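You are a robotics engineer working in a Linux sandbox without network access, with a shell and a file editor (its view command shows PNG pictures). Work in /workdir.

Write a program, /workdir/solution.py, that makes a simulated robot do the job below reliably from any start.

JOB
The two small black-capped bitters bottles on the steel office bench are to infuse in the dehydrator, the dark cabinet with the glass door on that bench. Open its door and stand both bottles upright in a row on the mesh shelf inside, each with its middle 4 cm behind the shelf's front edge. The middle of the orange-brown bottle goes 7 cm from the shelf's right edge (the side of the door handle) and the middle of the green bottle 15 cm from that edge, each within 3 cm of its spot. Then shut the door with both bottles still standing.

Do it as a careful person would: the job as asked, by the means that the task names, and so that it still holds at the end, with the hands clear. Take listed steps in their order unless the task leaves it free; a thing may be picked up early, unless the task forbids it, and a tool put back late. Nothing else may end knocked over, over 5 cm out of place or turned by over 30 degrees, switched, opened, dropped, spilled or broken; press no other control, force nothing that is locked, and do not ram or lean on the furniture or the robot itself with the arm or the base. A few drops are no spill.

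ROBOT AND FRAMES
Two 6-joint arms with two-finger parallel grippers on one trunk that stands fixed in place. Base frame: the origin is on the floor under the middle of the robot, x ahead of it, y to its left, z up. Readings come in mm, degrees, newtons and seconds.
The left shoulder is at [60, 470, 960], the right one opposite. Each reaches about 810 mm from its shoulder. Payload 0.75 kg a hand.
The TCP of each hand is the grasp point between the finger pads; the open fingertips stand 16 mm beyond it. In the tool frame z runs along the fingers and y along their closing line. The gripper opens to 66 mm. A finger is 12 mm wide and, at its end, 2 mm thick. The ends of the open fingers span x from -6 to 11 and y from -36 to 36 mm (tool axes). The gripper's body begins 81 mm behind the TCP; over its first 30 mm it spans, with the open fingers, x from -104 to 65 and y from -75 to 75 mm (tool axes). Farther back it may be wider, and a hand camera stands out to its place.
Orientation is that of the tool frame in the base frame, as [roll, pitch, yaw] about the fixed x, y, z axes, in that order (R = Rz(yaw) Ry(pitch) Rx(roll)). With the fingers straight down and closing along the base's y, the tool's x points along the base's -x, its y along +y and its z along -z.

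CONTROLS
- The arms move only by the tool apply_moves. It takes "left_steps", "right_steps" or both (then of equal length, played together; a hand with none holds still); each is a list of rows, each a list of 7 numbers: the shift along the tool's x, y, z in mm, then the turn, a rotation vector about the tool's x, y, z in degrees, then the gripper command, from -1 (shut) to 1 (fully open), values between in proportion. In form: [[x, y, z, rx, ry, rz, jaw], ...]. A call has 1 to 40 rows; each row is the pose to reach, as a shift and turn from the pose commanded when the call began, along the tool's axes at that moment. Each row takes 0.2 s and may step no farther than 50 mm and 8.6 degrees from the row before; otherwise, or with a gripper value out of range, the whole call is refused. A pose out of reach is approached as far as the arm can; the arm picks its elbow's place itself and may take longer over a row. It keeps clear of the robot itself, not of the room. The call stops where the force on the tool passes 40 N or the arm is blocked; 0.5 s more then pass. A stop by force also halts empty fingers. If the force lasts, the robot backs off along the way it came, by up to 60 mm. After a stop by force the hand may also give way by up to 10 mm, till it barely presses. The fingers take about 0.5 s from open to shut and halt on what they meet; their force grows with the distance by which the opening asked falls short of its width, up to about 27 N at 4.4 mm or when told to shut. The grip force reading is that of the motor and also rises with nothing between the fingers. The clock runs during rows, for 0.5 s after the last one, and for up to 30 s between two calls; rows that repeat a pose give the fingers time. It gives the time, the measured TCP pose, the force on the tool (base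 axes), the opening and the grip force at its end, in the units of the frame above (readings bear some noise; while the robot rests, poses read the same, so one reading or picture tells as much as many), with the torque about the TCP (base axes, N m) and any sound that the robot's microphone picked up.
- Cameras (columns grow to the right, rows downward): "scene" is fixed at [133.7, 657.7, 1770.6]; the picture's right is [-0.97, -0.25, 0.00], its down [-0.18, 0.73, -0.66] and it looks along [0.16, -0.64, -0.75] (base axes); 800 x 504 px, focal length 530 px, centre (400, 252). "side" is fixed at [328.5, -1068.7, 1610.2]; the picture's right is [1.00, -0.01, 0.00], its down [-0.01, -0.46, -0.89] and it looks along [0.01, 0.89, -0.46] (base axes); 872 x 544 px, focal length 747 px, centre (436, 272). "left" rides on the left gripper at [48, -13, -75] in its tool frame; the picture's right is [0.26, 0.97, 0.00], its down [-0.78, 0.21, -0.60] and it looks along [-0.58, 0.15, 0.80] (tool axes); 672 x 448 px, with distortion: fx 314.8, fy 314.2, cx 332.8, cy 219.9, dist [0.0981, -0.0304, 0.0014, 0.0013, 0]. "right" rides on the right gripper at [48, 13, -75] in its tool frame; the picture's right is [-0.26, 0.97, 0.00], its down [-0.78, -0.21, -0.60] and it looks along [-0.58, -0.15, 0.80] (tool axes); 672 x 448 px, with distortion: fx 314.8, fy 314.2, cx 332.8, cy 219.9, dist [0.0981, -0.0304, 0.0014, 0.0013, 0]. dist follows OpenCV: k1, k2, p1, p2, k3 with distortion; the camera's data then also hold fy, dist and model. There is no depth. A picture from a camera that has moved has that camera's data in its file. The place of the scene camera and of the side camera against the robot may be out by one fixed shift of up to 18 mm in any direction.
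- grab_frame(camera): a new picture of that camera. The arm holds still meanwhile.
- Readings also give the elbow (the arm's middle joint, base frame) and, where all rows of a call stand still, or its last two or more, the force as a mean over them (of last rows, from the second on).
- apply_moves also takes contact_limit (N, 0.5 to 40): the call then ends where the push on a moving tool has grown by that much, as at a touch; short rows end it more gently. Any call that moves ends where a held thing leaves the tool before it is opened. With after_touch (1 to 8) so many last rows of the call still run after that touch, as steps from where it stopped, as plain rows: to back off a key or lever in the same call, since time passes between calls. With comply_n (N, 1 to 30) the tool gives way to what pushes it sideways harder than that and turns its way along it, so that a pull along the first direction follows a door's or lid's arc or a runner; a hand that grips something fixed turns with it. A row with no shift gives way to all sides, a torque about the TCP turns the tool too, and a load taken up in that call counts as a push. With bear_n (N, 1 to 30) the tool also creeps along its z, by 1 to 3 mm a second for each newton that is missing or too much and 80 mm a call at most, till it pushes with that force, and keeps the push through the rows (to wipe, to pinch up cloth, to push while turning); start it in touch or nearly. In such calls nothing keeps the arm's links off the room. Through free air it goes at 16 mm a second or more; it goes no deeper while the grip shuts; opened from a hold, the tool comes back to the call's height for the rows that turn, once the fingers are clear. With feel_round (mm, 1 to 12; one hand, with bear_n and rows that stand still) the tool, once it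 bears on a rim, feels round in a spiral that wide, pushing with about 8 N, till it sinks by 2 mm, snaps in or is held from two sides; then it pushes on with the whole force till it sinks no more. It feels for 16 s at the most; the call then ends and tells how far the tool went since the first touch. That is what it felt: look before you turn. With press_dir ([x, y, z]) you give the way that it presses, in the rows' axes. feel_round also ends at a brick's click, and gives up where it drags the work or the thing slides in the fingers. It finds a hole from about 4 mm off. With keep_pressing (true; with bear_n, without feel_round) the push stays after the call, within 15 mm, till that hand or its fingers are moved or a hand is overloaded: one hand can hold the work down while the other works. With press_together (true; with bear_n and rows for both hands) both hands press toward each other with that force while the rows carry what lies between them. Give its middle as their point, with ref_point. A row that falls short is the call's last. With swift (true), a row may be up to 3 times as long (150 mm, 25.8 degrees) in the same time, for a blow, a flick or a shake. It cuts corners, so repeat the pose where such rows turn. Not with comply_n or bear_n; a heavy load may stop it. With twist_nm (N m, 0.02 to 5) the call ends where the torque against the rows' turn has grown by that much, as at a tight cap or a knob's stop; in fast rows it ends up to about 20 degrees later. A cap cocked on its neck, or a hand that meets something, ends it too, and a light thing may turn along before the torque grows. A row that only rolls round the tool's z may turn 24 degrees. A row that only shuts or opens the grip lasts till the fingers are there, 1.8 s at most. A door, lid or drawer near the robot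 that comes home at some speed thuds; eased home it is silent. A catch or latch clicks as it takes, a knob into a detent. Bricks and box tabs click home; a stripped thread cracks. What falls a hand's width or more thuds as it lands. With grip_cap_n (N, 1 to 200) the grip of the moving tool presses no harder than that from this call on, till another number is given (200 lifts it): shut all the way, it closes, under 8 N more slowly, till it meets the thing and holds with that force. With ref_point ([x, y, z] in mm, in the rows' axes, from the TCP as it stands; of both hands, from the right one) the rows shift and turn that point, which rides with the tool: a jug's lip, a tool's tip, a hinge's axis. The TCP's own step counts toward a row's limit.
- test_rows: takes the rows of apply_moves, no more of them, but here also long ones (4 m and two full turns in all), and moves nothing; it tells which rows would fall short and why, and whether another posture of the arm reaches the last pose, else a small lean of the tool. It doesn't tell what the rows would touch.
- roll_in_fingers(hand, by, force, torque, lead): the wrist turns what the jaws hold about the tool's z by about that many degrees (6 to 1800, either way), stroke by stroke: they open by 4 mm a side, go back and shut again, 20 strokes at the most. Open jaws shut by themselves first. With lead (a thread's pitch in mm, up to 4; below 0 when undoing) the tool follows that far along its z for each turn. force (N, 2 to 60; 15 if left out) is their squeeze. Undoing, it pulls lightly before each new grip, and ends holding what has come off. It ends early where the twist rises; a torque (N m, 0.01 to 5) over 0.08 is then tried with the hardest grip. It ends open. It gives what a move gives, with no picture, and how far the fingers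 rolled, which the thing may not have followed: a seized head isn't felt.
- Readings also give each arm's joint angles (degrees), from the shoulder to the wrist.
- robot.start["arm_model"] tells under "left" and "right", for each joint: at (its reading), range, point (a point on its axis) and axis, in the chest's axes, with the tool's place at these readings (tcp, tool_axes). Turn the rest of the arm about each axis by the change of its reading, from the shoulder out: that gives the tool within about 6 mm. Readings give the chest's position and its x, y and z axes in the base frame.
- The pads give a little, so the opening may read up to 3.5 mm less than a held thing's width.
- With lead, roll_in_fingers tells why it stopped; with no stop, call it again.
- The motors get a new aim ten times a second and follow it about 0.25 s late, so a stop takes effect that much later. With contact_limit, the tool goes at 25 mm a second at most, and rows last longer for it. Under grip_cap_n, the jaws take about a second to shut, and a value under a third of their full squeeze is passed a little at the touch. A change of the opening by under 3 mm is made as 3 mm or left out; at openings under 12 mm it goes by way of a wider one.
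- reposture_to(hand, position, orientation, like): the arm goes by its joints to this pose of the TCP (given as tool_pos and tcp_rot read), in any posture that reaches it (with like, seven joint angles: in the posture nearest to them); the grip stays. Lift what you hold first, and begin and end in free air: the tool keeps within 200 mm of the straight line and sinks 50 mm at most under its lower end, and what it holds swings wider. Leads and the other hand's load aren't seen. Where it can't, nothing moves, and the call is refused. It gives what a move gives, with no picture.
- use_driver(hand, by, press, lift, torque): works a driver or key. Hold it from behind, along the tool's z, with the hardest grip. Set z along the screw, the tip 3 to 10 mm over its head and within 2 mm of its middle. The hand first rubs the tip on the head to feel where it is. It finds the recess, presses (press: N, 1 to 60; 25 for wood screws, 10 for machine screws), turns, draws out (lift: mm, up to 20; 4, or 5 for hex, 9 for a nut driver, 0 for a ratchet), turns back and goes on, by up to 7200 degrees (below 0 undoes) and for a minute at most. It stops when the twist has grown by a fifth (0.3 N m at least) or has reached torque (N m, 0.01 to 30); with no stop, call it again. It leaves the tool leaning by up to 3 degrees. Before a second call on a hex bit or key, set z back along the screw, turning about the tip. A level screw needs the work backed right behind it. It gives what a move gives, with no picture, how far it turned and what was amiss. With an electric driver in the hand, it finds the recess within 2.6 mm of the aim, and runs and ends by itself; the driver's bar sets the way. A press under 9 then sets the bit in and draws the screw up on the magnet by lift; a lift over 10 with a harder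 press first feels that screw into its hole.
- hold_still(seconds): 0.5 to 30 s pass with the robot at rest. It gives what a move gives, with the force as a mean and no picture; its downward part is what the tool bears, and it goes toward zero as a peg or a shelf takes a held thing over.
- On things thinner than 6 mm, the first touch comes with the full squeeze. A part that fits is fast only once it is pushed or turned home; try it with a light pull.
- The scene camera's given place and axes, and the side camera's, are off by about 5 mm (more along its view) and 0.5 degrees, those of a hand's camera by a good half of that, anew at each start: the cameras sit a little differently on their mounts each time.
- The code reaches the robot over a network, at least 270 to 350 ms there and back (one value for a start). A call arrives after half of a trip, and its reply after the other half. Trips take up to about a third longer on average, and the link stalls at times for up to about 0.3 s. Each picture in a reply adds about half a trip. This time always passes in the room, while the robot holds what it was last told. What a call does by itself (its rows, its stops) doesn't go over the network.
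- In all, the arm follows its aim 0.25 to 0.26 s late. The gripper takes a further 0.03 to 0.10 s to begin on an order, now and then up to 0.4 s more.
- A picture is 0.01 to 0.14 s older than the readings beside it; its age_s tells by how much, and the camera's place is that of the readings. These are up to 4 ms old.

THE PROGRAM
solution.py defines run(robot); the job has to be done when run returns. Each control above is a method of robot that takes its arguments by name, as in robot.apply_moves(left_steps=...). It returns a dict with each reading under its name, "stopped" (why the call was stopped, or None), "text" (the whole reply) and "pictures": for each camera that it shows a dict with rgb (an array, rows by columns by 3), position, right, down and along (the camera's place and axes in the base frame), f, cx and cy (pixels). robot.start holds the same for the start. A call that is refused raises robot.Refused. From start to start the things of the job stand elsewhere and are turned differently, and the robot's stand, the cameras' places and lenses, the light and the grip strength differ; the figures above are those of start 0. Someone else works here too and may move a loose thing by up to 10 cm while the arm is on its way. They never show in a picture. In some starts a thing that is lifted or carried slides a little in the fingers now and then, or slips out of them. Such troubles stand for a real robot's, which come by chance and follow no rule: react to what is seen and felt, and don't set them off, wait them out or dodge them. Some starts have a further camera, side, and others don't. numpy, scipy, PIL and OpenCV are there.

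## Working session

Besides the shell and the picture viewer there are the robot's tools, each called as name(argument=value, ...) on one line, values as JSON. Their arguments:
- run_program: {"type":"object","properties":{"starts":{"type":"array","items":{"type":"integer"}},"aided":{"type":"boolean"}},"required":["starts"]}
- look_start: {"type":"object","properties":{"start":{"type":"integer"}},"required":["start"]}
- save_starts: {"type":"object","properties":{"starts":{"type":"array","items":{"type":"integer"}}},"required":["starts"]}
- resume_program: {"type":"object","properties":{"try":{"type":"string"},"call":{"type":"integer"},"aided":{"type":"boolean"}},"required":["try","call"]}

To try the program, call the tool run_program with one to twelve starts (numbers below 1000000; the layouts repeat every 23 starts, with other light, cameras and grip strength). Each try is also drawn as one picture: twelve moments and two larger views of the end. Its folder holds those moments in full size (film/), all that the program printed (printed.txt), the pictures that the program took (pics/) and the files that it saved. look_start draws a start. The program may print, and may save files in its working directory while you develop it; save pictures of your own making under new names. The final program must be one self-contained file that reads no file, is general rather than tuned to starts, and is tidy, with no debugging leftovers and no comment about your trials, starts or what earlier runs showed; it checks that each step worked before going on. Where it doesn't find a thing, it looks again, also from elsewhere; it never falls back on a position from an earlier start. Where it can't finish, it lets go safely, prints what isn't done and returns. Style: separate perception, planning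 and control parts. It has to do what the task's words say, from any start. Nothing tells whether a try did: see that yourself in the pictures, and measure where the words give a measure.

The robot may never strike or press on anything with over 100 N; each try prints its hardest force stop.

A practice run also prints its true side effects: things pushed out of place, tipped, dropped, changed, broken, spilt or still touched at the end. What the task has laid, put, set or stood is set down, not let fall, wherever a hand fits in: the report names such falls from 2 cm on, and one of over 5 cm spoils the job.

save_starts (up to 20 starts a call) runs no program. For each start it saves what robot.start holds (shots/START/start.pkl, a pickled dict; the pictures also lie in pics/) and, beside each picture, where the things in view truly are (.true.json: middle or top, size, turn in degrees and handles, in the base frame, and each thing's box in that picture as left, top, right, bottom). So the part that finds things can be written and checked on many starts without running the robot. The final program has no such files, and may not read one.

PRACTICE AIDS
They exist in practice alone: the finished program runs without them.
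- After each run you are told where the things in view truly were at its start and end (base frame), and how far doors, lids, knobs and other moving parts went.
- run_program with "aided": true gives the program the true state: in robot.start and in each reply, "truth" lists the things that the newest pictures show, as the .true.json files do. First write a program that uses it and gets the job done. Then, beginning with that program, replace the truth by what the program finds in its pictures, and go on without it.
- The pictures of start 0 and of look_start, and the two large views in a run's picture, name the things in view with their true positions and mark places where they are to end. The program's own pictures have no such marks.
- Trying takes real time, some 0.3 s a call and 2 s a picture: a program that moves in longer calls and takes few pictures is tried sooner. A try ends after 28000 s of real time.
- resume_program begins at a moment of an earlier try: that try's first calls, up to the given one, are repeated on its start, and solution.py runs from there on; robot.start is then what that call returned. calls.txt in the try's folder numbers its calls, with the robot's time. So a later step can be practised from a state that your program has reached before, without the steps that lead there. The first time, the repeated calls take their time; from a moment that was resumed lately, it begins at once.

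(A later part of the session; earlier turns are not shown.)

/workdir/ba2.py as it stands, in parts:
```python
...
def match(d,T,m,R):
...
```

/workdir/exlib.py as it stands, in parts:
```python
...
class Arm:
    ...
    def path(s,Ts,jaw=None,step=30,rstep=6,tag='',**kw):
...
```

```bash
cd /workdir; cat runs/012_start2006/trace.txt | sed -n '260,420p' | grep -v "^      miss" | cut -c1-150
```

```text
  #116 t=219 r n=6 way [ -53.1 -160.2  238.8   15.    -5.7] lag [0.09, -4.71, -0.06, 0.09, 0.09, -0.2] trim [-0.   1.6  0.6 -0.3  0.1  0.6] F [13.4, 2
  #117 see right 0/26 door 64.6 [0. 0. 0.] [ 0.1 -0.2  0.1  2.7  0.1  0.9]
    held green (array([ -61.9, -162.4,  104.4]), array([-0.5,  0.2]), 'by', array([-0.9,  0.5,  0.8]), 'tool', array([  3.3,   0.8, -10.4])) [0.73, 0.
  #118 t=224 r n=13 way [ -53.3 -161.3  149.8   14.9   -5.1] lag [-0.04, -1.47, -0.27, -1.03, 0.27, 0.19] trim [-0.1  1.4  0.7 -0.  -0.1  0.4] F [1.0,
  #119 see right 23/36 door 64.6 [-0.2  0.  -0.5] [ 0.1 -0.2  0.1  2.7  0.1  1. ]
    held green (array([ -63.4, -163.4,   14.9]), array([0.1, 0.3]), 'by', array([ 0.3,  0.3, -0.2]), 'tool', array([  3.5,   1. , -10.1])) [0.71, 0.76
  #120 t=228 r n=15 way [ -54.  -257.5  153.5   11.    -5.3] lag [-0.08, -3.51, -0.61, -0.45, 0.79, -0.09] trim [-0.2  1.3  0.7 -0.1 -0.2  0.5] F [9.2
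  #121 see right 0/35 door 64.6 [0. 0. 0.] [ 0.1 -0.2  0.1  2.7  0.1  1. ]
    held green (array([ -62.9, -259.6,   18.4]), array([-0. ,  0.1]), 'by', array([ 0.8, -0.9, -0.7]), 'tool', array([ 4.2,  0. , -9.6])) [0.65, 0.71]
  #122 t=233 r n=14 way [ -53.6 -352.   152.8    6.3   -5.1] lag [0.06, -3.44, -0.15, -0.82, 0.84, -0.11] trim [-0.1  1.6  0.4  0.  -0.1  0.4] F [10.0
  #123 see right 0/2 door 64.6 [0. 0. 0.] [ 0.1 -0.2  0.1  2.7  0.1  1. ]
    held green (array([ -63. , -351.4,   18.3]), array([ 0.2, -0.2]), 'by', array([0.2, 1.2, 0.5]), 'tool', array([ 3.8,  1.2, -9.2])) [0.68, 0.73]
  #124 t=237 r n=10 way [ -26.1 -406.7  152.5    1.8   -5.2] lag [-0.09, -3.29, -0.45, -0.55, 0.43, -0.27] trim [-0.   1.6  0.5 -0.1  0.1  0.3] F [8.7
  #125 see right 0/6 door 64.6 [0. 0. 0.] [ 0.1 -0.2  0.1  2.7  0.1  1. ]
    held green (array([ -39.2, -405.6,   13.7]), array([ 0.1, -0.1]), 'by', array([-4.1, -0.1, -4.3]), 'tool', array([  7.7,   1.2, -13.7])) [0.66, 0.
  #126 t=240 r n=6 way [ -10.2 -423.5  157.7    4.7   -5.3] lag [-0.29, -3.43, -0.22, -1.11, 0.27, 0.22] trim [ 0.   1.7  0.3 -0.   0.1  0.1] F [7.6, 
  #127 see right 0/8 door 64.6 [0. 0. 0.] [ 0.1 -0.2  0.1  2.7  0.1  1. ]
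    held green (array([ -23.2, -422.8,   18.7]), array([ 0. , -0.1]), 'by', array([ 0. ,  0.1, -0.1]), 'tool', array([  7.8,   1.4, -13.6])) [0.63, 0.
SET_DOWN
  #128 t=242 r n=4 way [  -9.5 -422.8  145.5    4.7   -5.2] lag [-0.16, -1.57, -0.15, -0.37, 0.36, -0.13] trim [-0.1  1.8  0.3 -0.3  0.1  0.2] F [0.6,
  #129 t=245 r n=7 way [ -10.1 -423.4  137.     4.6   -6.7] lag [-0.16, -0.3, 0.16, -0.35, 0.17, 0.52] trim [-0.1  1.5  0.3 -0.2 -0.1  0.1] F [0.6, -0
RELEASE
  #130 t=246 r n=1 way [ -10.2 -423.6  137.3    4.6   -6.8] lag [0.0, -1.67, -0.45, -0.08, 0.03, 0.0] trim [-0.1  1.5  0.3 -0.2 -0.1  0.1] F [-2.6, -1
  #131 jaw 54 -> 53.6 way [  -9.8 -423.7  137.1    4.5   -6.6]  
  #132 t=250 r n=9 way [ -58.8 -425.9  131.8    4.5   -6.1] lag [-0.04, -3.18, 0.15, -0.06, 0.19, -0.21] trim [-0.1  1.5  0.3 -0.2 -0.1  0.1] F [10.9,
LOCATE ('orange', 'green')
  #133 see scene 197/356 door 64.6
    spot scene green False (array([ -22. , -424.7,    0.2]), array([0., 0., 1.]))
  #134 t=255 r n=12 way [-140.  -290.1  251.9   10.1   34.4] lag [0.06, -0.34, -1.25, 0.69, 0.43, -0.41] trim [-0.2  1.   0.4 -0.3 -0.2 -0. ] F [-6.0,
  #135 jaw 66 -> 65.5 way [-140.6 -288.7  251.9   10.3   34.7]  
  #136 see right 61/84 door 64.6 [-0.2 -0.7  1.8] [ 0.1 -0.3  0.   2.7  0.3  0.8]
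    spot right orange False (array([  70.2, -252. ,   63.8]), array([0., 0., 1.]))
SHELVE green
PICK_UP green
  #137 jaw 66 -> 65.5 way [-140.8 -289.6  254.3   10.3   34.6]  
  #138 t=265 r n=12 way [ -90.9 -432.6  130.8    4.7  -15.1] lag [0.19, -0.55, 0.13, -0.16, 0.23, 0.3] trim [-0.2  1.2  0.2  0.   0.  -0.2] F [1.2, 1.
  #139 see right 25/34 door 64.6 [-0.1 -0.5  0.4] [ 0.1 -0.3 -0.   2.8  0.3  0.8]
    standing green (array([ -19.3, -424.3,    1.2]), 'by', array([2.7, 0.5, 1. ])) [0.76, 0.74]
  #140 t=268 r n=8 way [ -51.  -426.8  133.     4.5  -15.3] lag [-0.43, -0.61, -0.41, -1.03, -0.21, 0.36] trim [-0.   1.2  0.3  0.1  0.  -0.1] F [-10.
  #141 see right 0/23 door 64.6 [0. 0. 0.] [ 0.1 -0.3  0.   2.8  0.3  0.8]
    standing green (array([ -18.8, -424.2,    1.1]), 'by', array([0.9, 0.2, 0.3])) [0.75, 0.72]
  #142 t=271 r n=7 way [ -16.7 -424.2  132.     4.9  -15.1] lag [-0.16, -0.56, -0.74, -0.4, 0.02, 0.05] trim [-0.2  1.2  0.5 -0.3 -0.1  0.1] F [-10.2,
  #143 jaw 0 -> 28.1 way [ -15.5 -424.1  131.4    4.9  -14.9]  
  #144 see right 0/6 door 64.6 [0. 0. 0.] [ 0.1 -0.3  0.   2.8  0.2  0.8]
    held green (array([ -17.5, -423.8,    1.5]), array([ 0., -0.]), 'by', array([1.5, 0.4, 0.9]), 'tool', array([-0.6,  0.5, -1.9])) [0.71, 0.73]
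BRING [ -17.5 -423.8   18.     5. ] 8.0
  #145 t=275 r n=5 way [ -15.4 -425.2  149.1    5.   -15.1] lag [0.03, -3.36, -1.18, 0.08, 0.36, -0.48] trim [-0.2  1.2  0.6 -0.4 -0.1  0.1] F [0.0, 0
  #146 see right 0/6 door 64.6 [0. 0. 0.] [ 0.1 -0.3  0.   2.8  0.2  0.8]
    held green (array([ -16.4, -424.6,   19.6]), array([-0.1, -0.3]), 'by', array([ 0.7, -0.3,  0.4]), 'tool', array([-0.8,  0.1, -1.1])) [0.75, 0.77]
CARRY [ -62. -164.   18.   15.]
BRING [ -53.9 -383.1   18.9   -0.9] 16.0
  #147 t=278 r n=6 way [ -52.4 -383.6  147.3   -0.7  -14.7] lag [0.33, -0.86, -1.26, 0.09, 0.89, -0.11] trim [-0.1  1.3  0.5 -0.3 -0.1 -0.2] F [-5.5, 
  #148 see right 0/4 door 64.6 [0. 0. 0.] [ 0.1 -0.3  0.   2.8  0.2  0.8]
    held green (array([ -54.6, -383.7,   16.4]), array([0.2, 0.4]), 'by', array([-0.6,  0.6, -1.4]), 'tool', array([ 0.4,  0.7, -2. ])) [0.74, 0.74]
BRING [ -63.3 -346.8   18.8    6.1] 16.0
  #149 t=281 r n=5 way [ -61.4 -347.8  150.8    5.8  -15.2] lag [0.16, -1.01, -0.97, -0.7, -0.04, 0.32] trim [ 0.   1.4  0.4 -0.2  0.1 -0.2] F [-8.8, 
  #150 see right 0/16 door 64.6 [0. 0. 0.] [ 0.1 -0.3  0.   2.8  0.2  0.8]
    held green (array([ -62.4, -347.3,   20.5]), array([-0.3,  0.2]), 'by', array([0. , 0.5, 0.6]), 'tool', array([-0.1,  1.2, -1.7])) [0.68, 0.65]
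BRING [ -62.7 -255.4   18.4   10.5] 16.0
  #151 t=284 r n=8 way [ -61.2 -254.8  149.5   10.4  -15. ] lag [0.01, -1.17, -0.84, -0.38, 0.23, 0.31] trim [ 0.   1.4  0.4 -0.2 -0.1 -0. ] F [-7.2, 
  #152 see right 0/34 door 64.6 [0. 0. 0.] [ 0.1 -0.3  0.   2.8  0.2  0.8]
    held green (array([ -62.8, -254.9,   17.7]), array([-0.2,  0.3]), 'by', array([-0.1, -0.4, -1.5]), 'tool', array([ 1.3,  0.8, -2.2])) [0.73, 0.74]
BRING [ -62. -164.   18.   15.] 16.0
  #153 t=288 r n=8 way [ -60.3 -163.6  150.    14.9  -15.3] lag [0.12, -1.45, -0.97, -0.1, -0.06, -0.04] trim [-0.1  1.3  0.6 -0.3 -0.2  0.2] F [-8.9,
  #154 see right 0/28 door 64.6 [0. 0. 0.] [ 0.1 -0.3  0.   2.8  0.2  0.8]
    held green (array([ -61. , -164.1,   19.4]), array([-0.4,  0.1]), 'by', array([ 0.3, -0.5,  1.2]), 'tool', array([ 0.1,  0.2, -1.8])) [0.76, 0.8]
BRING [ -62. -164.  104.   15.] 8.0
  #155 t=292 r n=13 way [ -61.9 -162.9  238.    15.4  -15.3] lag [0.09, -4.03, -1.28, 0.05, 0.31, -0.47] trim [-0.1  1.2  0.7 -0.2 -0.4  0.2] F [1.8, 
  #156 see right 0/32 door 64.6 [0. 0. 0.] [ 0.1 -0.3  0.   2.8  0.2  0.8]
    held green (array([ -63.2, -162.6,  107.2]), array([-0.3, -0.2]), 'by', array([-0.3,  0.1, -0.2]), 'tool', array([ 0.3,  0.3, -2.1])) [0.73, 0.77]
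BRING [ -36. -164.  104.   15.] 8.0
  #157 t=295 r n=6 way [ -32.7 -163.7  234.1   14.9  -14.9] lag [-0.02, -1.45, -1.05, -0.78, 0.29, 0.17] trim [-0.1  1.4  0.6  0.1 -0.3 -0. ] F [-12.1
  #158 see right 0/22 door 64.6 [0. 0. 0.] [ 0.1 -0.3  0.   2.8  0.2  0.8]
    held green (array([ -34.4, -164.6,  103.7]), array([-0.1,  0.4]), 'by', array([0.2, 0.1, 0.4]), 'tool', array([-0. ,  0.4, -1.8])) [0.74, 0.77]
BRING [   0.7 -164.   104.    15. ] 8.0
  #159 t=298 r n=7 way [   3.6 -164.2  232.9   15.   -14.8] lag [-0.03, -1.45, -1.25, -0.8, 0.27, -0.28] trim [-0.1  1.3  0.7  0.1 -0.2  0.1] F [-14.5
  #160 see right 0/20 door 64.6 [0. 0. 0.] [ 0.1 -0.3  0.   2.8  0.2  0.8]
    held green (array([   1.5, -164.4,  102.7]), array([0.2, 0. ]), 'by', array([ 0.1, -0. ,  0.3]), 'tool', array([-0.3,  0.4, -1.6])) [0.77, 0.74]
BRING [  37.3 -164.   104.    15. ] 8.0
  #161 t=301 r n=7 way [  38.6 -163.8  235.1   15.   -14.8] lag [-0.17, -1.24, -1.34, -0.46, 0.31, 0.37] trim [ 0.   1.2  0.7  0.1 -0.2 -0. ] F [-16.7
  #162 see right 0/13 door 64.6 [0. 0. 0.] [ 0.1 -0.3  0.   2.8  0.2  0.8]
    held green (array([  36.6, -164.9,  103.9]), array([-0. ,  0.4]), 'by', array([-0.3, -0.1, -1.1]), 'tool', array([ 0.7,  0.3, -2.2])) [0.72, 0.77]
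BRING [  74. -164.  104.   15.] 8.0
  #163 t=304 r n=7 way [  76.7 -162.9  236.1   14.9  -15. ] lag [-0.17, -1.83, -0.48, -0.76, 0.21, 0.18] trim [ 0.   1.3  0.7 -0.  -0.1  0.2] F [-20.3
  #164 see right 0/0 door 64.6 [0. 0. 0.] [ 0.1 -0.3  0.   2.8  0.2  0.8]
    held green (array([  74.7, -162.4,  105.2]), array([ 0. , -0.3]), 'by', array([0. , 0.1, 0.2]), 'tool', array([ 0.5,  0.4, -2.1])) [0.77, 0.82]
SET_DOWN
  #165 t=307 r n=6 way [  77.2 -162.6  201.3   15.1  -14.4] lag [-0.09, -1.47, -0.69, -0.76, 0.85, 0.23] trim [-0.   1.1  1.2 -0.3 -0.1  0.4] F [2.5, 
  #166 t=309 r n=7 way [  75.2 -164.1  195.9   14.8  -15.9] lag [-0.15, -0.59, -0.12, -0.62, 0.47, 0.57] trim [ 0.   1.1  0.9 -0.3  0.1  0.5] F [-4.6,
RELEASE
  #167 t=310 r n=1 way [  75.1 -163.9  196.1   14.9  -15.9] lag [0.0, -2.38, -0.55, -0.02, 0.09, 0.0] trim [ 0.   1.1  0.9 -0.3  0.1  0.5] F [8.9, 10.
  #168 jaw 54 -> 54.0 way [  75.1 -163.9  196.1   14.9  -15.9]  
  #169 t=316 r n=18 way [ -46.5 -196.6  193.    14.9  -15.7] lag [0.11, -3.19, -0.54, 0.17, 0.07, -0.08] trim [ 0.   1.1  0.9 -0.3  0.1  0.5] F [10.7,
LOCATE ('orange', 'green')
  #170 t=320 r n=10 way [-136.6 -289.1  249.7    9.6   34.9] lag [-0.24, -2.54, -0.99, 0.41, -0.16, -0.52] trim [ 0.   1.1  0.6 -0.3  0.   0.4] F [0.5
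  #171 jaw 66 -> 65.9 way [-136.9 -289.4  249.7    9.7   35.1]  
  #172 see right 64/85 door 64.6 [-0.7  0.1  0.6] [ 0.2 -0.3 -0.   2.8  0.3  0.8]
    spot right orange False (array([  65.1, -253.7,   64.7]), array([0., 0., 1.]))
    spot right green False (array([  73.4, -164.8,   63.7]), array([0., 0., 1.]))
SHUT_DOOR
SWING_DOOR 0
  #173 jaw 28 -> 28.1 way [-137.3 -290.   253.     9.6   34.9]  
  #174 t=333 r n=21 way [-341.4 -112.4  168.9   15.3   14.7] lag [-0.24, -1.0, -0.7, -0.07, 0.19, 0.29] trim [-0.   1.1  0.6 -0.1 -0.1  0.1] F [1.6, -
  #175 see right 68/95 door 64.3 [1.3 0.6 0.3] [ 0.1 -0.5  0.2  2.7  0.1  0.6]
  #176 t=336 r n=5 way [-321.4 -111.1  164.3   14.8   14.4] lag [-0.25, -0.83, -0.42, 0.18, -0.48, -0.45] trim [-0.1  0.9  0.7  0.1 -0.1  0.3] F [-1.2
  #177 t=338 r n=8 way [-282.6 -100.6  156.1   14.8   14.8] lag [-0.04, -0.75, -0.62, -0.31, -0.29, -0.03] trim [-0.2  0.8  0.5  0.5 -0.3 -0.1] F [-0.
  #178 jaw 0 -> 6.3 way [-282.8 -100.   155.9   15.    14.8]  
  #179 t=346 r n=29 way [ -55.7 -301.2  156.8   -5.9   15.2] lag [-0.38, -2.25, 0.01, -0.85, 0.12, 0.45] trim [-0.1  0.8  0.7  0.6 -0.4 -0. ] F [6.0, 
  #180 t=349 r n=10 way [ -27.2 -305.9  157.2   -4.7   15.2] lag [-0.09, -0.4, -0.65, -0.92, 0.32, 0.46] trim [-0.1  0.8  0.7  0.6 -0.4 -0. ] F [-4.4,
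  #181 t=351 r n=4 way [ -21.4 -306.7  156.6   -4.7   15.4] lag [-0.0, -0.43, -0.6, -1.16, 0.47, 0.94] trim [-0.1  0.8  0.7  0.6 -0.4 -0. ] F [-5.5, -
  #182 t=352 r n=1 way [ -20.8 -306.4  156.6   -4.5   15.4] lag [0.1, -1.79, -0.47, -0.08, 0.34, 0.0] trim [-0.1  0.8  0.7  0.6 -0.4 -0. ] F [6.9, 9.2
  #183 jaw 28 -> 27.8 way [ -21.5 -306.4  154.1   -4.6   16.2]  
  #184 t=356 r n=10 way [ -78.6 -301.3  167.2   -4.4   16.9] lag [0.29, -2.7, -0.12, -0.51, 0.8, 0.03] trim [-0.1  0.8  0.7  0.6 -0.4 -0. ] F [9.6, 15
MEASURE_DOOR
  #185 t=359 r n=12 way [-272.4 -199.8  250.1    0.3   34.8] lag [-0.2, -0.37, -1.25, 0.21, 0.26, -0.34] trim [-0.   0.8  0.6  0.3 -0.1 -0. ] F [-0.1,
  #186 jaw 66 -> 65.5 way [-272.8 -199.8  250.5    0.3   35. ]  
  #187 see right 107/134 door 0.2 [-0.3 -0.2 -0.3] [ 0.1 -0.5  0.2  2.8  0.1  0.7]
  #187 see right 106/134 door 0.2 [-0.2 -0.2 -0.3] [ 0.1 -0.5  0.2  2.8  0.1  0.7]
  #188 t=363 r n=3 way [-270.7 -200.2  250.9   -0.1   35. ] lag [-0.22, -0.56, -0.7, -0.02, -0.05, -0.25] trim [-0.2  0.9  0.3  0.4 -0.  -0.2] F [-1.0
  #189 see right 103/131 door 0.2 [ 0.1 -0.1 -0.2] [ 0.1 -0.4  0.2  2.8  0.1  0.7]
    GLASS orange 0.66
    GLASS green 0.51
```

```bash
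cd /workdir; cat src/1_perception.py
```

```text
# ======================================================================================
# Perception: pictures
# ======================================================================================

SHADE, BRIGHTEST = 0, 1
LAYER = {"orange": 2, "green": 3}
MODEL_ACCURACY = 0.7


def white_balance(rgb):
    """Channel gains that make the mostly grey room come out grey."""
    rgb = rgb.reshape(-1, 3).astype(float)
    mean = rgb.mean(1)
    usable = (mean > 50) & (mean < 230)
    if usable.sum() < 1000:
        return np.ones(3)
    return 1 / np.median(rgb[usable] / mean[usable, None], axis=0)


class View:
    """One picture. Calibration.place sets where its camera is in the cabinet frame."""

    def __init__(self, camera, picture, reading, gains):
        self.camera = camera
        self.joints = {side: joints_of(reading, side) for side in SIDES}
        self.openings = {side: reading[f"{side}_grip_width"] for side in SIDES}
        axes = np.array([picture["right"], picture["down"], picture["along"]], float).T
        self.given = pose(Rotation.from_matrix(axes).as_matrix(), picture["position"])
        self.focal = np.array([picture["f"], picture.get("fy", picture["f"])], float)
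        self.centre = np.array([picture["cx"], picture["cy"]], float)
        self.dist = np.array(picture.get("dist", np.zeros(5)), float)
        self.pose, self.zoom, self.robot_depth = None, 1.0, None
        self._digest((picture["rgb"] * gains).astype(np.float32))

    def _digest(self, rgb):
        self.rgb, self.size = rgb, np.array(rgb.shape[1::-1])
        red, green, blue = np.moveaxis(rgb, -1, 0)
        layers = [np.sqrt(rgb.mean(2) + 4), np.sqrt(rgb.max(2) + 4),
                  (red - green) / 12, (2 * green - red - blue) / 12]
        self.layers = np.array([cv2.GaussianBlur(layer, (0, 0), 0.8) for layer in layers])
        smooth = cv2.GaussianBlur(rgb, (0, 0), 1.2)
        redness, yellowness = np.moveaxis(-np.diff(np.log(smooth + 6), axis=2), -1, 0)
        self.tint = {"orange": ramp(redness, 0.25, 0.5) * ramp(yellowness, 0.05, 0.25),
                     "green": ramp(yellowness, 0.25, 0.5) * ramp(redness, 0.1, -0.02)}
        self.black = ramp(smooth.max(2), 95, 60) * (1 - self.tint["orange"] - self.tint["green"])

    def suited_to(self, points):
        """The view, made coarser if its pixels are finer at these points than the models are true."""
        factor = MODEL_ACCURACY * self.focal[0] / np.median(length(points - self.eye))
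        if factor < 1.2:
            return self
        coarse = copy(self)
        coarse._digest(cv2.resize(self.rgb, (self.size / factor).astype(int), interpolation=cv2.INTER_AREA))
        scale = coarse.size / self.size
        coarse.focal, coarse.centre = self.focal * scale, (self.centre + 0.5) * scale - 0.5
        return coarse

    @property
    def eye(self):
        return self.pose[:3, 3]

    def pixels(self, local, zoom=None):
        """Pixels of points in the camera's frame; points out of its sight land far outside."""
        depth = np.maximum(local[..., 2], 1.0)
        x, y = local[..., 0] / depth, local[..., 1] / depth
        r = x * x + y * y
        unseen = (r > 2.5) | (local[..., 2] < 5)
        if self.dist.any():
            k1, k2, p1, p2, k3 = self.dist
            gain = 1 + r * (k1 + r * (k2 + r * k3))
            x, y = (x * gain + 2 * p1 * x * y + p2 * (r + 2 * x * x),
                    y * gain + 2 * p2 * x * y + p1 * (r + 2 * y * y))
        uv = np.stack([x, y], -1) * self.focal * (zoom or self.zoom) + self.centre
        return np.where(unseen[..., None], -1000.0, uv)

    def project(self, points):
        return self.pixels((points - self.eye) @ self.pose[:3, :3])

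    def inside(self, uv):
        return ((uv > 3) & (uv < self.size - 4)).all(-1)

    def index(self, uv, step=1):
        """Row and column of pixels, in a picture that is smaller by the given step."""
        uv = (np.clip(uv + 0.5, 0, self.size - 1) / step).astype(int)
        return uv[..., 1], uv[..., 0]

    def cover_with(self, centres, radii):
        """Note how far the camera sees before it meets one of these balls (the robot's arms)."""
        columns, rows = (np.arange(0, n, 4) + 1.5 for n in self.size)
        matrix = np.diag([*self.focal, 1.0])
        matrix[:2, 2] = self.centre
        flat = cv2.undistortPoints(grid(rows, columns)[:, None, ::-1].copy(), matrix, self.dist)[:, 0]
        local = (centres - self.eye) @ self.pose[:3, :3]
        keep = length(local) > radii + 3
        along = unit(np.c_[flat, np.ones(len(flat))]) @ local[keep].T
        hit = (along > 0) & (length(local[keep]) ** 2 - along ** 2 < radii[keep] ** 2)
        self.robot_depth = np.where(hit, along, np.inf).min(1).reshape(len(rows), len(columns))

    def in_sight(self, points):
        """Whether points lie in the picture and in front of the robot's arms."""
        uv = self.project(points)
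        return self.inside(uv) & (length(points - self.eye) < self.robot_depth[self.index(uv, 4)])


def behind_box(eye, points, box):
    ray = eye - points + 1e-6
    first, second = (box[0] + 1.5 - points) / ray, (box[1] - 1.5 - points) / ray
    near, far = np.minimum(first, second).max(-1), np.maximum(first, second).min(-1)
    return (near < far) & (far > 0) & (near < 1)


def hidden(eye, points, door, bottles):
    """Whether the cabinet, its door or one of these bottles lies between the points and the eye.

    With door None the cabinet's place is not known yet, and nothing counts as hidden.
    """
    if door is None:
        return np.zeros(len(points), bool)
    turn = rot(2, -door)
    result = behind_box(eye @ turn, points @ turn, DOOR_BOX)
    for box in CABINET_BOXES:
        result |= behind_box(eye, points, box)
    ray = eye - points
    for ball in (ball for bottle in bottles for ball in bottle.balls()):
        part = np.clip(((ball[:3] - points) * ray).sum(-1) / (ray * ray).sum(-1), 0, 1)
        result |= length(points + part[..., None] * ray - ball[:3]) < ball[3] + 3
    return result


# ======================================================================================
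# Perception: outlines and their match with a picture
# ======================================================================================

@dataclass
class Outline:
    """Sample points on edges that a picture should show."""
    point: np.ndarray
    tangent: np.ndarray
    rise: np.ndarray        # toward the side where the layer is brighter; zero if unknown
    layer: np.ndarray
    faces: np.ndarray       # normals of the two faces that meet at the edge
    on_door: np.ndarray

    def __len__(self):
        return len(self.point)

    def __getitem__(self, chosen):
        return Outline(*(column[chosen] for column in vars(self).values()))

    @staticmethod
    def joined(parts):
        return Outline(*map(np.concatenate, zip(*(vars(part).values() for part in parts))))

    @staticmethod
    def of(point, tangent, rise=(0, 0, 0), layer=SHADE, faces=(-X, -X), on_door=False):
        n = len(point)
        return Outline(point, np.broadcast_to(tangent, (n, 3)), np.broadcast_to(rise, (n, 3)),
                       np.full(n, layer), np.broadcast_to(faces, (n, 2, 3)), np.full(n, on_door))

    @staticmethod
    def line(start, end, count, **kind):
        start, end = np.array(start, float), np.array(end, float)
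        part = (np.arange(count)[:, None] + 0.5) / count
        return Outline.of(start + part * (end - start), unit(end - start), **kind)

    def turned(self, angle):
        """The outline with its samples on the door opened further by this angle."""
        turn = rot(2, -angle * self.on_door)
        point, tangent, rise = ((turn @ v[..., None])[..., 0] for v in (self.point, self.tangent, self.rise))
        return replace(self, point=point, tangent=tangent, rise=rise, faces=self.faces @ np.swapaxes(turn, 1, 2))

    def facing(self, eye):
        """For each sample and both its faces, the cosine between normal and line of sight."""
        return (self.faces * unit(eye[..., None, :] - self.point)[..., None, :]).sum(-1)

    def in_picture(self, view):
        """Pixels, normals and expected signs of the brightness step."""
        uv = view.project(self.point)
        tangent = view.project(self.point + 0.5 * self.tangent) - uv
        normal = unit(np.c_[-tangent[:, 1], tangent[:, 0]])
        return uv, normal, np.sign(((view.project(self.point + 0.5 * self.rise) - uv) * normal).sum(1))


def housing_outline():
    """The cabinet's outer edges, with the display and the key on its panel."""
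    line = Outline.line
    right, left, top, back = -335.4, 3.4, 328.5, 410
    parts = [line([1, right + 6, top], [1, left - 6, top], 24, faces=(-X, Z)),
             line([back, right + 6, top], [back, left - 6, top], 16, faces=(X, Z)),
             line([1, right + 9, 260.8], [1, left - 9, 260.8], 30, rise=Z),
             line([1, -60.2, 308.5], [1, -169.9, 308.5], 14, rise=Z),
             line([1, -60.2, 283], [1, -169.9, 283], 14, rise=-Z),
             line([1, -60.2, 285], [1, -60.2, 306.5], 5, rise=Y),
             line([1, -169.9, 285], [1, -169.9, 306.5], 5, rise=-Y)]
    for y, out in ((right, -Y), (left, Y)):
        parts += [line([8, y, top], [back - 8, y, top], 20, faces=(out, Z)),
                  line([8, y, 260.8], [back - 8, y, 260.8], 16, faces=(out, out)),
                  line([20, y, 0.5], [back - 20, y, 0.5], 12, faces=(out, out)),
                  line([1, y, 266], [1, y, 325], 7, faces=(-X, out)),
                  line([back, y, 30], [back, y, 325], 10, faces=(X, out))]
    radial = rot(0, np.arange(0, 360, 20)) @ Y
    parts.append(Outline.of([-4.5, -266, 295] + 13.6 * radial, np.cross(X, radial), -radial, LAYER["orange"]))
    return Outline.joined(parts)


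def interior_outline():
    """What the open door lays bare: sill, walls, the shelf's rim and tab, and the fan."""
    line = Outline.line
    parts = [line([12.2, -316, 31.1], [12.2, -16, 31.1], 26, rise=-Z),
             line([15, -201, TAB_TOP], [15, -131, TAB_TOP], 8),
             line([15, -201, 61.2], [15, -131, 61.2], 8, rise=Z)]
    for side in (1, -1):
        wall, near, far = MIDDLE + side * np.array([159.8, 50, 135])
        parts += [line([12.2, wall, 45], [12.2, wall, 250], 20, rise=side * Y),
                  line([26.8, near, 73.1], [26.8, far, 73.1], 10, rise=-Z),
                  line([26.8, near, 62], [26.8, far, 62], 10, rise=Z)]
    for arm in rot(0, np.arange(0, 360, 90)) @ Y:
        for out in (np.cross(X, arm), -np.cross(X, arm)):
            edge = np.array([331.9, MIDDLE, 170]) + 13.9 * out
            parts.append(line(edge + 18 * arm, edge + 55 * arm, 3, rise=-out))
    return Outline.joined(parts)


def door_outline(eye, angle):
    """The edges of the door and of its handle against what lies behind them."""
    parts = []
    for x, face in ((1.5, -X), (7.5, X)):
        for start, end, out in (([x, -333.5, 20], [x, -333.5, 250], -Y), ([x, 2.5, 20], [x, 2.5, 250], Y),
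                                ([x, -10, 12.2], [x, -325, 12.2], -Z), ([x, -10, 258], [x, -325, 258], Z)):
            if angle > 10 or out[2] <= 0:
                parts.append(Outline.line(start, end, 20, faces=(face, out), on_door=True))
    sheet = Outline.joined(parts).turned(angle)
    parts = [sheet[sheet.facing(eye).prod(1) < 0]]
    toward = unit((eye @ rot(2, -angle) - HANDLE) * [1, 1, 0])
    for out in (np.cross(toward, Z), np.cross(Z, toward)):
        edge = HANDLE + HANDLE_RADIUS * out
        bar = Outline.line(edge + 98 * Z, edge + 170 * Z, 8, rise=-out, faces=(toward, toward), on_door=True)
        parts.append(bar.turned(angle))
    return Outline.joined(parts)


HOUSING, INTERIOR = housing_outline(), interior_outline()
CAP_PROFILE = ((112.3, 15.85), (144.1, 15.85), (145, 15))
LIQUID_PROFILE = ((62, 31.1), (92, 31.1), (96.7, 29.2))
GLASS_PROFILE = ((62, 34), (92, 34), (97.5, 32), (113, 18))


def silhouette(bottle, profile, eye, count):
    """Points, tangents and outward directions round a convex part of a bottle, given as (height, radius)."""
    rings = np.vstack([bottle.ring(height, radius, 48) for height, radius in profile])
    middle = rings.mean(0)
    sight = unit(middle - eye)
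    across = unit(np.cross(sight, bottle.axis))
    flat = (rings - eye) @ np.c_[across, np.cross(sight, across)] / ((rings - eye) @ sight)[:, None]
    hull = rings[cv2.convexHull(flat.astype(np.float32), returnPoints=False)[:, 0]]
    hull = np.vstack([hull, hull[:1]])
    run = np.r_[0, np.cumsum(length(np.diff(hull, axis=0)))]
    marks = np.linspace(0, run[-1], count, endpoint=False)
    point, further = (np.stack([np.interp(marks + d, run, v) for v in hull.T], 1) for d in (0, 0.5))
    return point, unit(further - point), unit(point - middle)


def bottle_outline(view, bottle, colour):
    """The edges of the black cap, and above the label those of the liquid and, from near by, of the glass."""
    def clear_of_cap(points):
        gaps = [length(np.cross(bottle.at(height) - view.eye, unit(points - view.eye))) for height in (118, 136)]
        return np.min(gaps, axis=0) > CAP_RADIUS + 2

    def height(points):
        return (points - bottle.foot) @ bottle.axis

    from_below = height(view.eye) < CAP_FOOT
    point, tangent, outward = silhouette(bottle, CAP_PROFILE, view.eye, 48)
    on_black = view.black[view.index(view.project(point + 8 * outward))] > 0.5
    cap = Outline.of(point, tangent, outward * ~on_black[:, None], BRIGHTEST)
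    parts = [cap[height(point) > 120] if from_below else cap]

    point, tangent, outward = silhouette(bottle, LIQUID_PROFILE, view.eye, 64)
    liquid = Outline.of(point, tangent, -outward, LAYER[colour])
    parts.append(liquid[(height(point) > 64) & (clear_of_cap(point) | from_below)])
    if length(bottle.at(100) - view.eye) < view.focal[0]:
        point, tangent, _ = silhouette(bottle, GLASS_PROFILE, view.eye, 48)
        parts.append(Outline.of(point, tangent)[(height(point) > 64) & clear_of_cap(point)])
    return Outline.joined(parts)


def match_edges(view, outline, reach):
    """For each sample the pixel of the best edge along its normal, the normal, and whether there is one."""
    uv, normal, sign = outline.in_picture(view)
    offsets = np.arange(-reach - 1, reach + 1.01, 0.25)
    probes = uv[:, None] + normal[:, None] * offsets[:, None]
    layer = np.broadcast_to(outline.layer[:, None], probes.shape[:2])
    values = map_coordinates(view.layers, [layer, probes[..., 1], probes[..., 0]], order=1, mode="nearest")
    step, offsets = values[:, 4:] - values[:, :-4], offsets[2:-2]
    step = np.where(sign[:, None] == 0, np.abs(step), step * sign[:, None])
    peak = np.zeros(step.shape, bool)
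    peak[:, 1:-1] = (step[:, 1:-1] >= step[:, :-2]) & (step[:, 1:-1] > step[:, 2:]) & (step[:, 1:-1] > 0.2)
    best = np.argmax(peak * np.sqrt(np.abs(step)) * np.exp(-0.7 * (offsets / reach) ** 2), 1)
    return uv + normal * offsets[best, None], normal, peak.any(1) & view.inside(uv)
< truncated lines 302-393 >
...ge(5, 11), "left": np.arange(11, 17)}
    CAMERA = {name: np.arange(17 + 7 * k, 24 + 7 * k) for k, name in enumerate(SIDES + ("scene", "side"))}
    JOINT_DRIFT = np.array([0.05, 0.08, 0.08, 0.2, 0.2, 0.15])

    def __init__(self, x, y, yaw, doubt=18.0):
        self.state = np.zeros(45)
        self.state[self.PLACE] = x, y, BENCH_HEIGHT, yaw
        joints = [0.6, 0.8, 0.8, 2.8, 2.5, 1.5]
        on_hand, fixed = [2.2] * 3 + [0.35] * 3 + [0.012], [10] * 3 + [0.45] * 3 + [0.012]
        self.covariance = np.diag(np.square([doubt, doubt, 1, 2.5, 0.2] + 2 * joints + 2 * on_hand + 2 * fixed))

    @property
    def door(self):
        return float(self.state[self.DOOR])

    def cabinet(self, state=None):
        """The cabinet frame in the base frame."""
        place = (self.state if state is None else state)[self.PLACE]
        return pose(rot(2, place[3]), place[:3])

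    def offsets(self, side):
        """What has to be added to an arm's joint readings."""
        return self.state[self.JOINTS[side]]

    def hand(self, side, joints):
        """The true pose of a hand in the cabinet frame."""
        return inverse(self.cabinet()) @ forward(joints + self.offsets(side), side)

    def arm(self, side, joints, opening):
        """Balls that cover an arm, in the cabinet frame."""
        centres, radii = arm_balls(joints + self.offsets(side), side, opening)
        return transform(inverse(self.cabinet()), centres), radii

    def expect_door(self, angle, doubt):
        self.state[self.DOOR] = angle
        self.covariance[self.DOOR], self.covariance[:, self.DOOR] = 0, 0
        self.covariance[self.DOOR, self.DOOR] = doubt ** 2

    def loosen(self, side, factor=1.0):
        """Allow for the change of the joints' errors with posture and load."""
        joints = self.JOINTS[side]
        self.covariance[joints, joints] += (factor * self.JOINT_DRIFT) ** 2

    def place(self, view, state=None):
        state = self.state if state is None else state
        T, errors = view.given, state[self.CAMERA[view.camera]]
        if view.camera in SIDES:
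            q = view.joints[view.camera]
            read, true = forward(np.array([q, q + state[self.JOINTS[view.camera]]]), view.camera)
            T = true @ inverse(read) @ T
        view.pose, view.zoom = inverse(self.cabinet(state)) @ T @ nudge(errors[:6]), 1 + errors[6]

    def prepare(self, view):
        """Place a view and mark what the arms hide in it."""
        self.place(view)
        centres, radii = [], []
        for side in SIDES:
            balls = self.arm(side, view.joints[side], view.openings[side])
            centres.append(balls[0])
            radii.append(balls[1] + (3 if side == view.camera else 8))
        view.cover_with(np.vstack(centres), np.concatenate(radii))

    def expected_outline(self, view, bottles):
        """The cabinet's edges that a view should show."""
        parts = [HOUSING, door_outline(view.eye, self.door)] + [INTERIOR] * (self.door > 30)
        outline = Outline.joined(parts)
        shown = (outline.facing(view.eye).max(1) > 0.12) | outline.on_door
        shown &= view.in_sight(outline.point) & ~hidden(view.eye, outline.point, self.door, bottles)
        return outline[shown]

    def door_agreement(self, view, bottles):
        """How well the part of the door that moves the most matches a view."""
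        outline = self.expected_outline(view, bottles)
        return agreement(view, outline[outline.on_door & (length(outline.point[:, :2]) > 100)])

    def find_door(self, view, bottles):
        """Fit the door's angle in a view: near the expected one, else anywhere. Tells if it worked."""
        trial = deepcopy(self)
        trial.expect_door(self.door, 3)
        if not trial.absorb(view, bottles) or trial.door_agreement(view, bottles) < 0.4:
            def merit(angle):
                trial.state[self.DOOR] = angle
                return trial.door_agreement(view, bottles)

            trial.expect_door(max(np.arange(0, 105.1, 0.5), key=merit), 1)
            if not trial.absorb(view, bottles) or trial.door_agreement(view, bottles) < 0.5:
                return False
        self.expect_door(trial.door, 0.4)
        return True

    def level(self, view, point, height):
        """Learn from a point that a hand's view shows, and whose true height is known. Returns it corrected."""
        local = transform(inverse(view.pose), point[None])

        def placed(state):
            self.place(view, state)
            return transform(view.pose, local)[0]

        slope = slopes(placed, self.state)[1][2]
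        gain = self.covariance @ slope / (slope @ self.covariance @ slope + 1.5 ** 2)
        self.state = self.state + gain * (height - point[2])
        self.covariance = self.covariance - np.outer(gain, slope @ self.covariance)
        return placed(self.state)

    def absorb(self, view, bottles=(), tries=5):
        """Learn from the cabinet's edges in a view. Returns how many samples agree; 0 if it fails."""
        self.prepare(view)
        outline = self.expected_outline(view, bottles)
        if len(outline) < 30:
            return 0
        fitted = view.suited_to(outline.point)
        used = np.r_[self.PLACE, self.DOOR, self.CAMERA[view.camera], self.JOINTS.get(view.camera, [])].astype(int)
        root = np.linalg.cholesky(self.covariance[np.ix_(used, used)])
        gain = np.linalg.solve(root, self.covariance[used]).T

        def lay(unknowns):
            state = self.state + gain @ unknowns
            self.place(fitted, state)
            return outline.turned(state[self.DOOR] - self.door)

        noise = 1.5 if view.camera in SIDES else 3.0
        unknowns, information, agreeing = fit_outline(fitted, outline, lay, len(used), noise, tries)
        good = agreeing > max(22, 0.4 * len(outline)) and unknowns @ unknowns < 45
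        if good:
            self.state = self.state + gain @ unknowns
            self.covariance = self.covariance - gain @ (np.eye(len(used)) - np.linalg.inv(information)) @ gain.T
        self.prepare(view)
        return agreeing if good else 0


# ======================================================================================
# Perception: bottles
# ======================================================================================

# Probes on a bottle's outline as seen from the side: (height, distance from the axis).
ON_LIQUID = np.vstack([grid([68, 78, 88], [-23, 0, 23]), grid([99], [-14, 14])])
OFF_LIQUID = np.vstack([grid([55, 85], [-43, 43]), grid([150], [-22, 22])])
ON_CAP = grid([125, 138], [-10, 0, 10])


def likeness(view, colour, feet, axes):
    """From 0 to 1: how much the colours in a view look like this bottle in each of many poses."""
    across = unit(np.cross(axes, view.eye - feet - 90 * axes))

    def mean(layer, probes, unseen):
        points = feet[:, None] + probes[:, :1] * axes[:, None] + probes[:, 1:] * across[:, None]
        seen = view.in_sight(points)
        return ((layer[view.index(view.project(points))] * seen).sum(1) + unseen) / (seen.sum(1) + 1)

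    tint = view.tint[colour]
    liquid = mean(tint, ON_LIQUID, 0.2) - mean(tint, OFF_LIQUID, 0.2)
    return np.maximum(liquid, 0) * mean(view.black, ON_CAP, 0.4)


def shows_through_glass(view, colour, bottle):
    """Whether the colours in a view, dimmed by the shut door, bear out that a bottle stands there."""
    return likeness(view, colour, bottle.foot[None], bottle.axis[None])[0] > 0.13


def track_bottle(view, colour, bottle, doubt, door, others=(), sway=0.0):
    """Fit a bottle's outline from a guess. doubt is in mm along x, y and z, sway in degrees.

    Returns the bottle and the share of its visible outline that agrees with the picture.
    """
    outline = bottle_outline(view, bottle, colour)
    outline = outline[view.in_sight(outline.point) & ~hidden(view.eye, outline.point, door, others)]
    if len(outline) < 14:
        return bottle, 0.0
    pivot = pose(np.eye(3), bottle.at(130))
    scale = np.r_[doubt, np.full(3, sway)]

    def motion(unknowns):
        return pivot @ nudge(unknowns * scale) @ inverse(pivot)

    def lay(unknowns):
        return replace(outline, point=transform(motion(unknowns), outline.point))

    unknowns, _, agreeing = fit_outline(view.suited_to(outline.point), outline, lay, 6, 1.0, 3)
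    return bottle.under(motion(unknowns)), agreeing / (len(outline) + 4)


def track_standing(view, colour, bottle, door, others):
    """A standing bottle as a view shows it near where it is expected, or None."""
    for doubt in (5, 2):
        bottle, share = track_bottle(view, colour, bottle, [doubt, doubt, 1.2], door, others)
    return bottle if share > 0.5 else None


def track_held(view, colour, bottle):
    """A bottle in the fingers as the hand's camera shows it, or None.

    It counts as tilted, or as having slid far, only if that explains the picture clearly better.
    """
    best, least = None, 0.45
    for slide, sway in grid([0, 12, 24], [0, 9]):
        seen = Bottle(bottle.at(-slide), bottle.axis)
        for part in (1, 0.4, 0.2):
            seen, share = track_bottle(view, colour, seen, part * np.array([4, 4, 7]), None, sway=part * sway)
        if share > least:
            best, least = seen, share + 0.1
        if sway and least > 0.75:
            break
    return best


def on_bench(points, slack):
    """Whether points lie over the free part of the bench, in front of the cabinet or to its right."""
    x, y = points[..., 0], points[..., 1]
    within = (x > BENCH_FRONT - slack) & (x < 400) & (y > BENCH_RIGHT - slack) & (y < 50)
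    return within & ((x < slack - 20) | (y < slack - 355))


def resting_poses(lying):
    """Feet and axes of the ways in which a bottle may stand, or lie, on the bench or on the shelf."""
    step = 10 if lying else 6
    bench = grid(np.arange(-250, 400, step), np.arange(-550, 100, step), [0])
    bench = bench[on_bench(bench, slack=10)]
    shelf = grid(np.arange(40, 290, step), np.arange(-290, -40, step), [SHELF_HEIGHT])
    places = np.vstack([bench, shelf])
    if not lying:
        return places, np.tile(Z, (len(places), 1))
    axes = rot(2, np.arange(0, 360, 15)) @ X
    feet = places[:, None] + BODY_RADIUS * Z - 60 * axes
    return feet.reshape(-1, 3), np.tile(axes, (len(places), 1))


def find_bottle(view, colour, poses, door=None, others=()):
    """Search a placed view for a bottle near one of these poses. Returns the bottle, or None."""
    feet, axes = poses
    middles = feet + 80 * axes
    near = cv2.dilate(view.tint[colour], np.ones((15, 15)))
    keep = view.inside(view.project(middles)) & (near[view.index(view.project(middles))] > 0.5)
    keep[keep] = ~hidden(view.eye, middles[keep] + 30 * axes[keep], door, ())
    feet, axes = feet[keep], axes[keep]
    scores, best, best_merit = likeness(view, colour, feet, axes), None, 0.17
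    for _ in range(4):
        if not len(scores) or scores.max() < 0.22:
            break
        k = scores.argmax()
        bottle = Bottle(feet[k], axes[k])
        for doubt in (5, 2):
            bottle, share = track_bottle(view, colour, bottle, [doubt, doubt, 0.5], door, others,
                                         sway=0 if bottle.upright else doubt)
        alike = likeness(view, colour, bottle.foot[None], bottle.axis[None])[0]
        if share > 0.4 and share * alike > best_merit:
            best, best_merit = bottle, share * alike
        scores[length(feet + 130 * axes - feet[k] - 130 * axes[k]) < 12] = 0
    return best


# ======================================================================================
# Perception: first search for the cabinet
# ======================================================================================

def edge_maps(view):
    """For twelve directions, at half size: how near a straight edge across that direction is."""
    down, right = np.gradient(view.layers[SHADE])
    maps = []
    for angle in np.arange(12) * np.pi / 12:
        across = np.abs(right * np.cos(angle) + down * np.sin(angle))
        along = np.abs(down * np.cos(angle) - right * np.sin(angle))
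        edges = cv2.GaussianBlur(ramp(across - 2.5 * along, 0.03, 0.25).astype(np.float32), (0, 0), 1.5)
        near = cv2.GaussianBlur(cv2.dilate(edges, np.ones((7, 7)))[::2, ::2], (0, 0), 1.2)
        maps.append(near - cv2.blur(near, (31, 31)))
    return np.array(maps)


def bottles_in_base(views):
    """The feet, in the base frame, of the standing bottles that the fixed cameras show."""
    calibration, feet = Calibration(0, 0, 0), {}
    places = grid(np.arange(150, 900, 6), np.arange(-800, 700, 6), [0])
    for view in views:
        calibration.prepare(view)
        for colour in COLOURS:
            bottle = find_bottle(view, colour, (places, np.tile(Z, (len(places), 1))))
            if bottle:
                feet.setdefault(colour, bottle.foot + BENCH_HEIGHT * Z)
    return np.array(list(feet.values())).reshape(-1, 3)


def cabinet_guesses(views, count):
    """The likeliest places (x, y, yaw) of the cabinet: by its edges, and with the bottles on its bench."""
    outline = HOUSING[HOUSING.layer == SHADE][::3]
    maps, feet = [edge_maps(view) for view in views], bottles_in_base(views)
    spots = grid(np.arange(320, 800, 12), np.arange(-450, 650, 12), [BENCH_HEIGHT])
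    places, scores = [], []
    for yaw in np.arange(-66, 67, 3):
        cabinets = pose(rot(2, yaw), spots)
        score = np.zeros(len(spots))
        for view, edges in zip(views, maps):
            T = inverse(view.given) @ cabinets
            uv = view.pixels(transform(T, outline.point))
            tangent = view.pixels(transform(T, outline.point + outline.tangent)) - uv
            direction = np.round(np.arctan2(tangent[..., 0], -tangent[..., 1]) / np.pi * 12).astype(int) % 12
            shown = view.inside(uv) & (outline.facing(inverse(T)[:, :3, 3]).max(-1) > 0.1)
            score += (edges[(direction, *view.index(uv, 2))] * shown).sum(1)
        places.append(np.c_[spots[:, :2], np.full(len(spots), yaw)])
        scores.append(score * 1.3 ** on_bench(transform(inverse(cabinets), feet), slack=10).sum(1))
    places, scores, best = np.vstack(places), np.concatenate(scores), []
    for _ in range(count):
        best.append(places[scores.argmax()])
        scores[length((places - best[-1]) / [35, 35, 10]) < 1] = -np.inf
    return best


def find_cabinet(views):
    """Distinct places (x, y, yaw) of the cabinet that explain the fixed cameras' views, the best first."""
    found, places = [], []
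    for guess in cabinet_guesses(views, 6):
        calibration = Calibration(*guess, doubt=30.0)
        support = sum(calibration.absorb(view, tries=3) for view in views)
        found.append((support, calibration.state[[0, 1, 3]]))
    for _, place in sorted(found, key=lambda pair: -pair[0]):
        if all(length((place - other) / [35, 35, 8]) > 1 for other in places):
            places.append(place)
    return places
```

```bash
cd /workdir; python - <<'E'
import re,glob,os
import numpy as np
rows=[]
for d in sorted(glob.glob('runs/0*_start*')):
    f=d+'/trace.txt'
    if not os.path.exists(f) or int(d[5:8])<7: continue
    last=None; n=0; picks=0
    for line in open(f):
        if line.startswith('PICK_UP'): last=None; n=0; picks+=1
        m=re.match(r"\s+held (\w+) \(array\(\[(.*?)\]\), array\(\[(.*?)\]\), 'by', array\(\[(.*?)\]\), 'tool', array\(\[(.*?)\]\)",line)
        if m:
            foot=np.array([float(v) for v in m[2].split(',')]); by=np.array([float(v) for v in m[4].split(',')])
            n+=1
            if last is not None and np.linalg.norm(by)>4.0:
                print(d[5:],m[1],'pick',picks,'check',n,'prev',last,'now',foot,'by',by)
            last=foot
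E
```

```text
007_start3 green pick 1 check 8 prev [   2.  -255.4   95.9] now [  35.3 -255.8   92.3] by [-2.7 -0.4 -3.8]
007_start3 green pick 1 check 16 prev [  72.5 -200.4  100.4] now [  74.6 -202.3   96.6] by [-2.1 -0.5 -3.7]
007_start3 orange pick 3 check 2 prev [-153.4 -416.9   -2.6] now [-153.4 -416.4   -1.3] by [  0.1   0.7 -18.2]
008_start9 green pick 2 check 2 prev [-5.430e+01 -3.848e+02  1.000e-01] now [ -49.9 -385.2    3.1] by [  1.9   0.1 -19.8]
009_start102 green pick 3 check 4 prev [ -50.6 -400.9   16.8] now [ -69.9 -328.2   15.3] by [-2.1  0.1 -3.9]
009_start103 orange pick 2 check 2 prev [-158.  -376.6    1. ] now [-154.4 -375.6    0.8] by [  2.1  -0.7 -20.7]
009_start103 orange pick 3 check 4 prev [-158.1 -324.9   22.5] now [ -63.6 -251.2   13.5] by [-3.   1.3 -6.1]
010_start116 orange pick 3 check 2 prev [-141.8 -366.7    0.7] now [-139.6 -366.1    2. ] by [  0.6  -0.9 -17.3]
010_start122 orange pick 1 check 6 prev [ -61.6 -253.1   98.6] now [ -37.5 -253.4   90.8] by [-0.5  1.1 -4.3]
010_start122 green pick 2 check 3 prev [ -36.3 -415.1   20.7] now [ -64.7 -339.5    1.6] by [  4.2  -1.7 -18. ]
011_start138 orange pick 1 check 2 prev [-1.456e+02 -3.756e+02 -2.000e-01] now [-1.408e+02 -3.759e+02  2.000e-01] by [  3.3  -1.3 -20.7]
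012_start2001 green pick 2 check 5 prev [ -62.5 -348.8   20.3] now [ -63.3 -255.5   14.9] by [-0.6  1.  -4. ]
012_start2002 green pick 2 check 3 prev [ -26.9 -353.    18.9] now [-2.410e+01 -3.885e+02  2.000e-01] by [  1.2   2.1 -22. ]
012_start2002 orange pick 4 check 2 prev [-143.7 -368.8    1.2] now [-142.1 -369.     3.5] by [  0.8  -0.9 -14.6]
012_start2002 orange pick 5 check 3 prev [-140.8 -366.3   16.9] now [ -64.  -251.9   11.6] by [-5.4  2.  -9.1]
012_start2005 orange pick 1 check 3 prev [-159.4 -418.4   17.3] now [-174.6 -356.5   12.7] by [-1.8 -0.1 -4. ]
012_start2005 green pick 2 check 3 prev [ -52.9 -409.2   18.6] now [ -63.7 -328.5    2.5] by [  2.4  -0.1 -19.1]
012_start2006 orange pick 1 check 3 prev [-132.  -399.5   17.7] now [-132.  -373.7   -0.4] by [  1.3  -0.2 -20.9]
012_start2006 orange pick 2 check 4 prev [-137.  -374.9   19. ] now [ -63.6 -251.7   14.8] by [-0.2  0.5 -4.8]
012_start2006 green pick 3 check 2 prev [ -22.5 -423.1    1.6] now [ -15.2 -423.5   18.2] by [-4.9  0.6 -2.6]
012_start2006 green pick 3 check 18 prev [ -63.  -351.4   18.3] now [ -39.2 -405.6   13.7] by [-4.1 -0.1 -4.3]
012_start2009 green pick 2 check 3 prev [ -59.7 -402.4   21. ] now [ -50.9 -365.9    4. ] by [  5.2  -0.4 -19.2]
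012_start2009 green pick 2 check 4 prev [ -50.9 -365.9    4. ] now [ -75.6 -360.5   15. ] by [-3.9  1.5 -4.2]
012_start2011 orange pick 2 check 2 prev [-146.7 -377.6   -2. ] now [-148.  -377.9    1. ] by [ -0.2  -0.3 -17.4]
012_start2011 green pick 4 check 2 prev [ -21.8 -394.     0.7] now [ -20.3 -394.6    2.7] by [  1.3  -0.3 -18.5]
```

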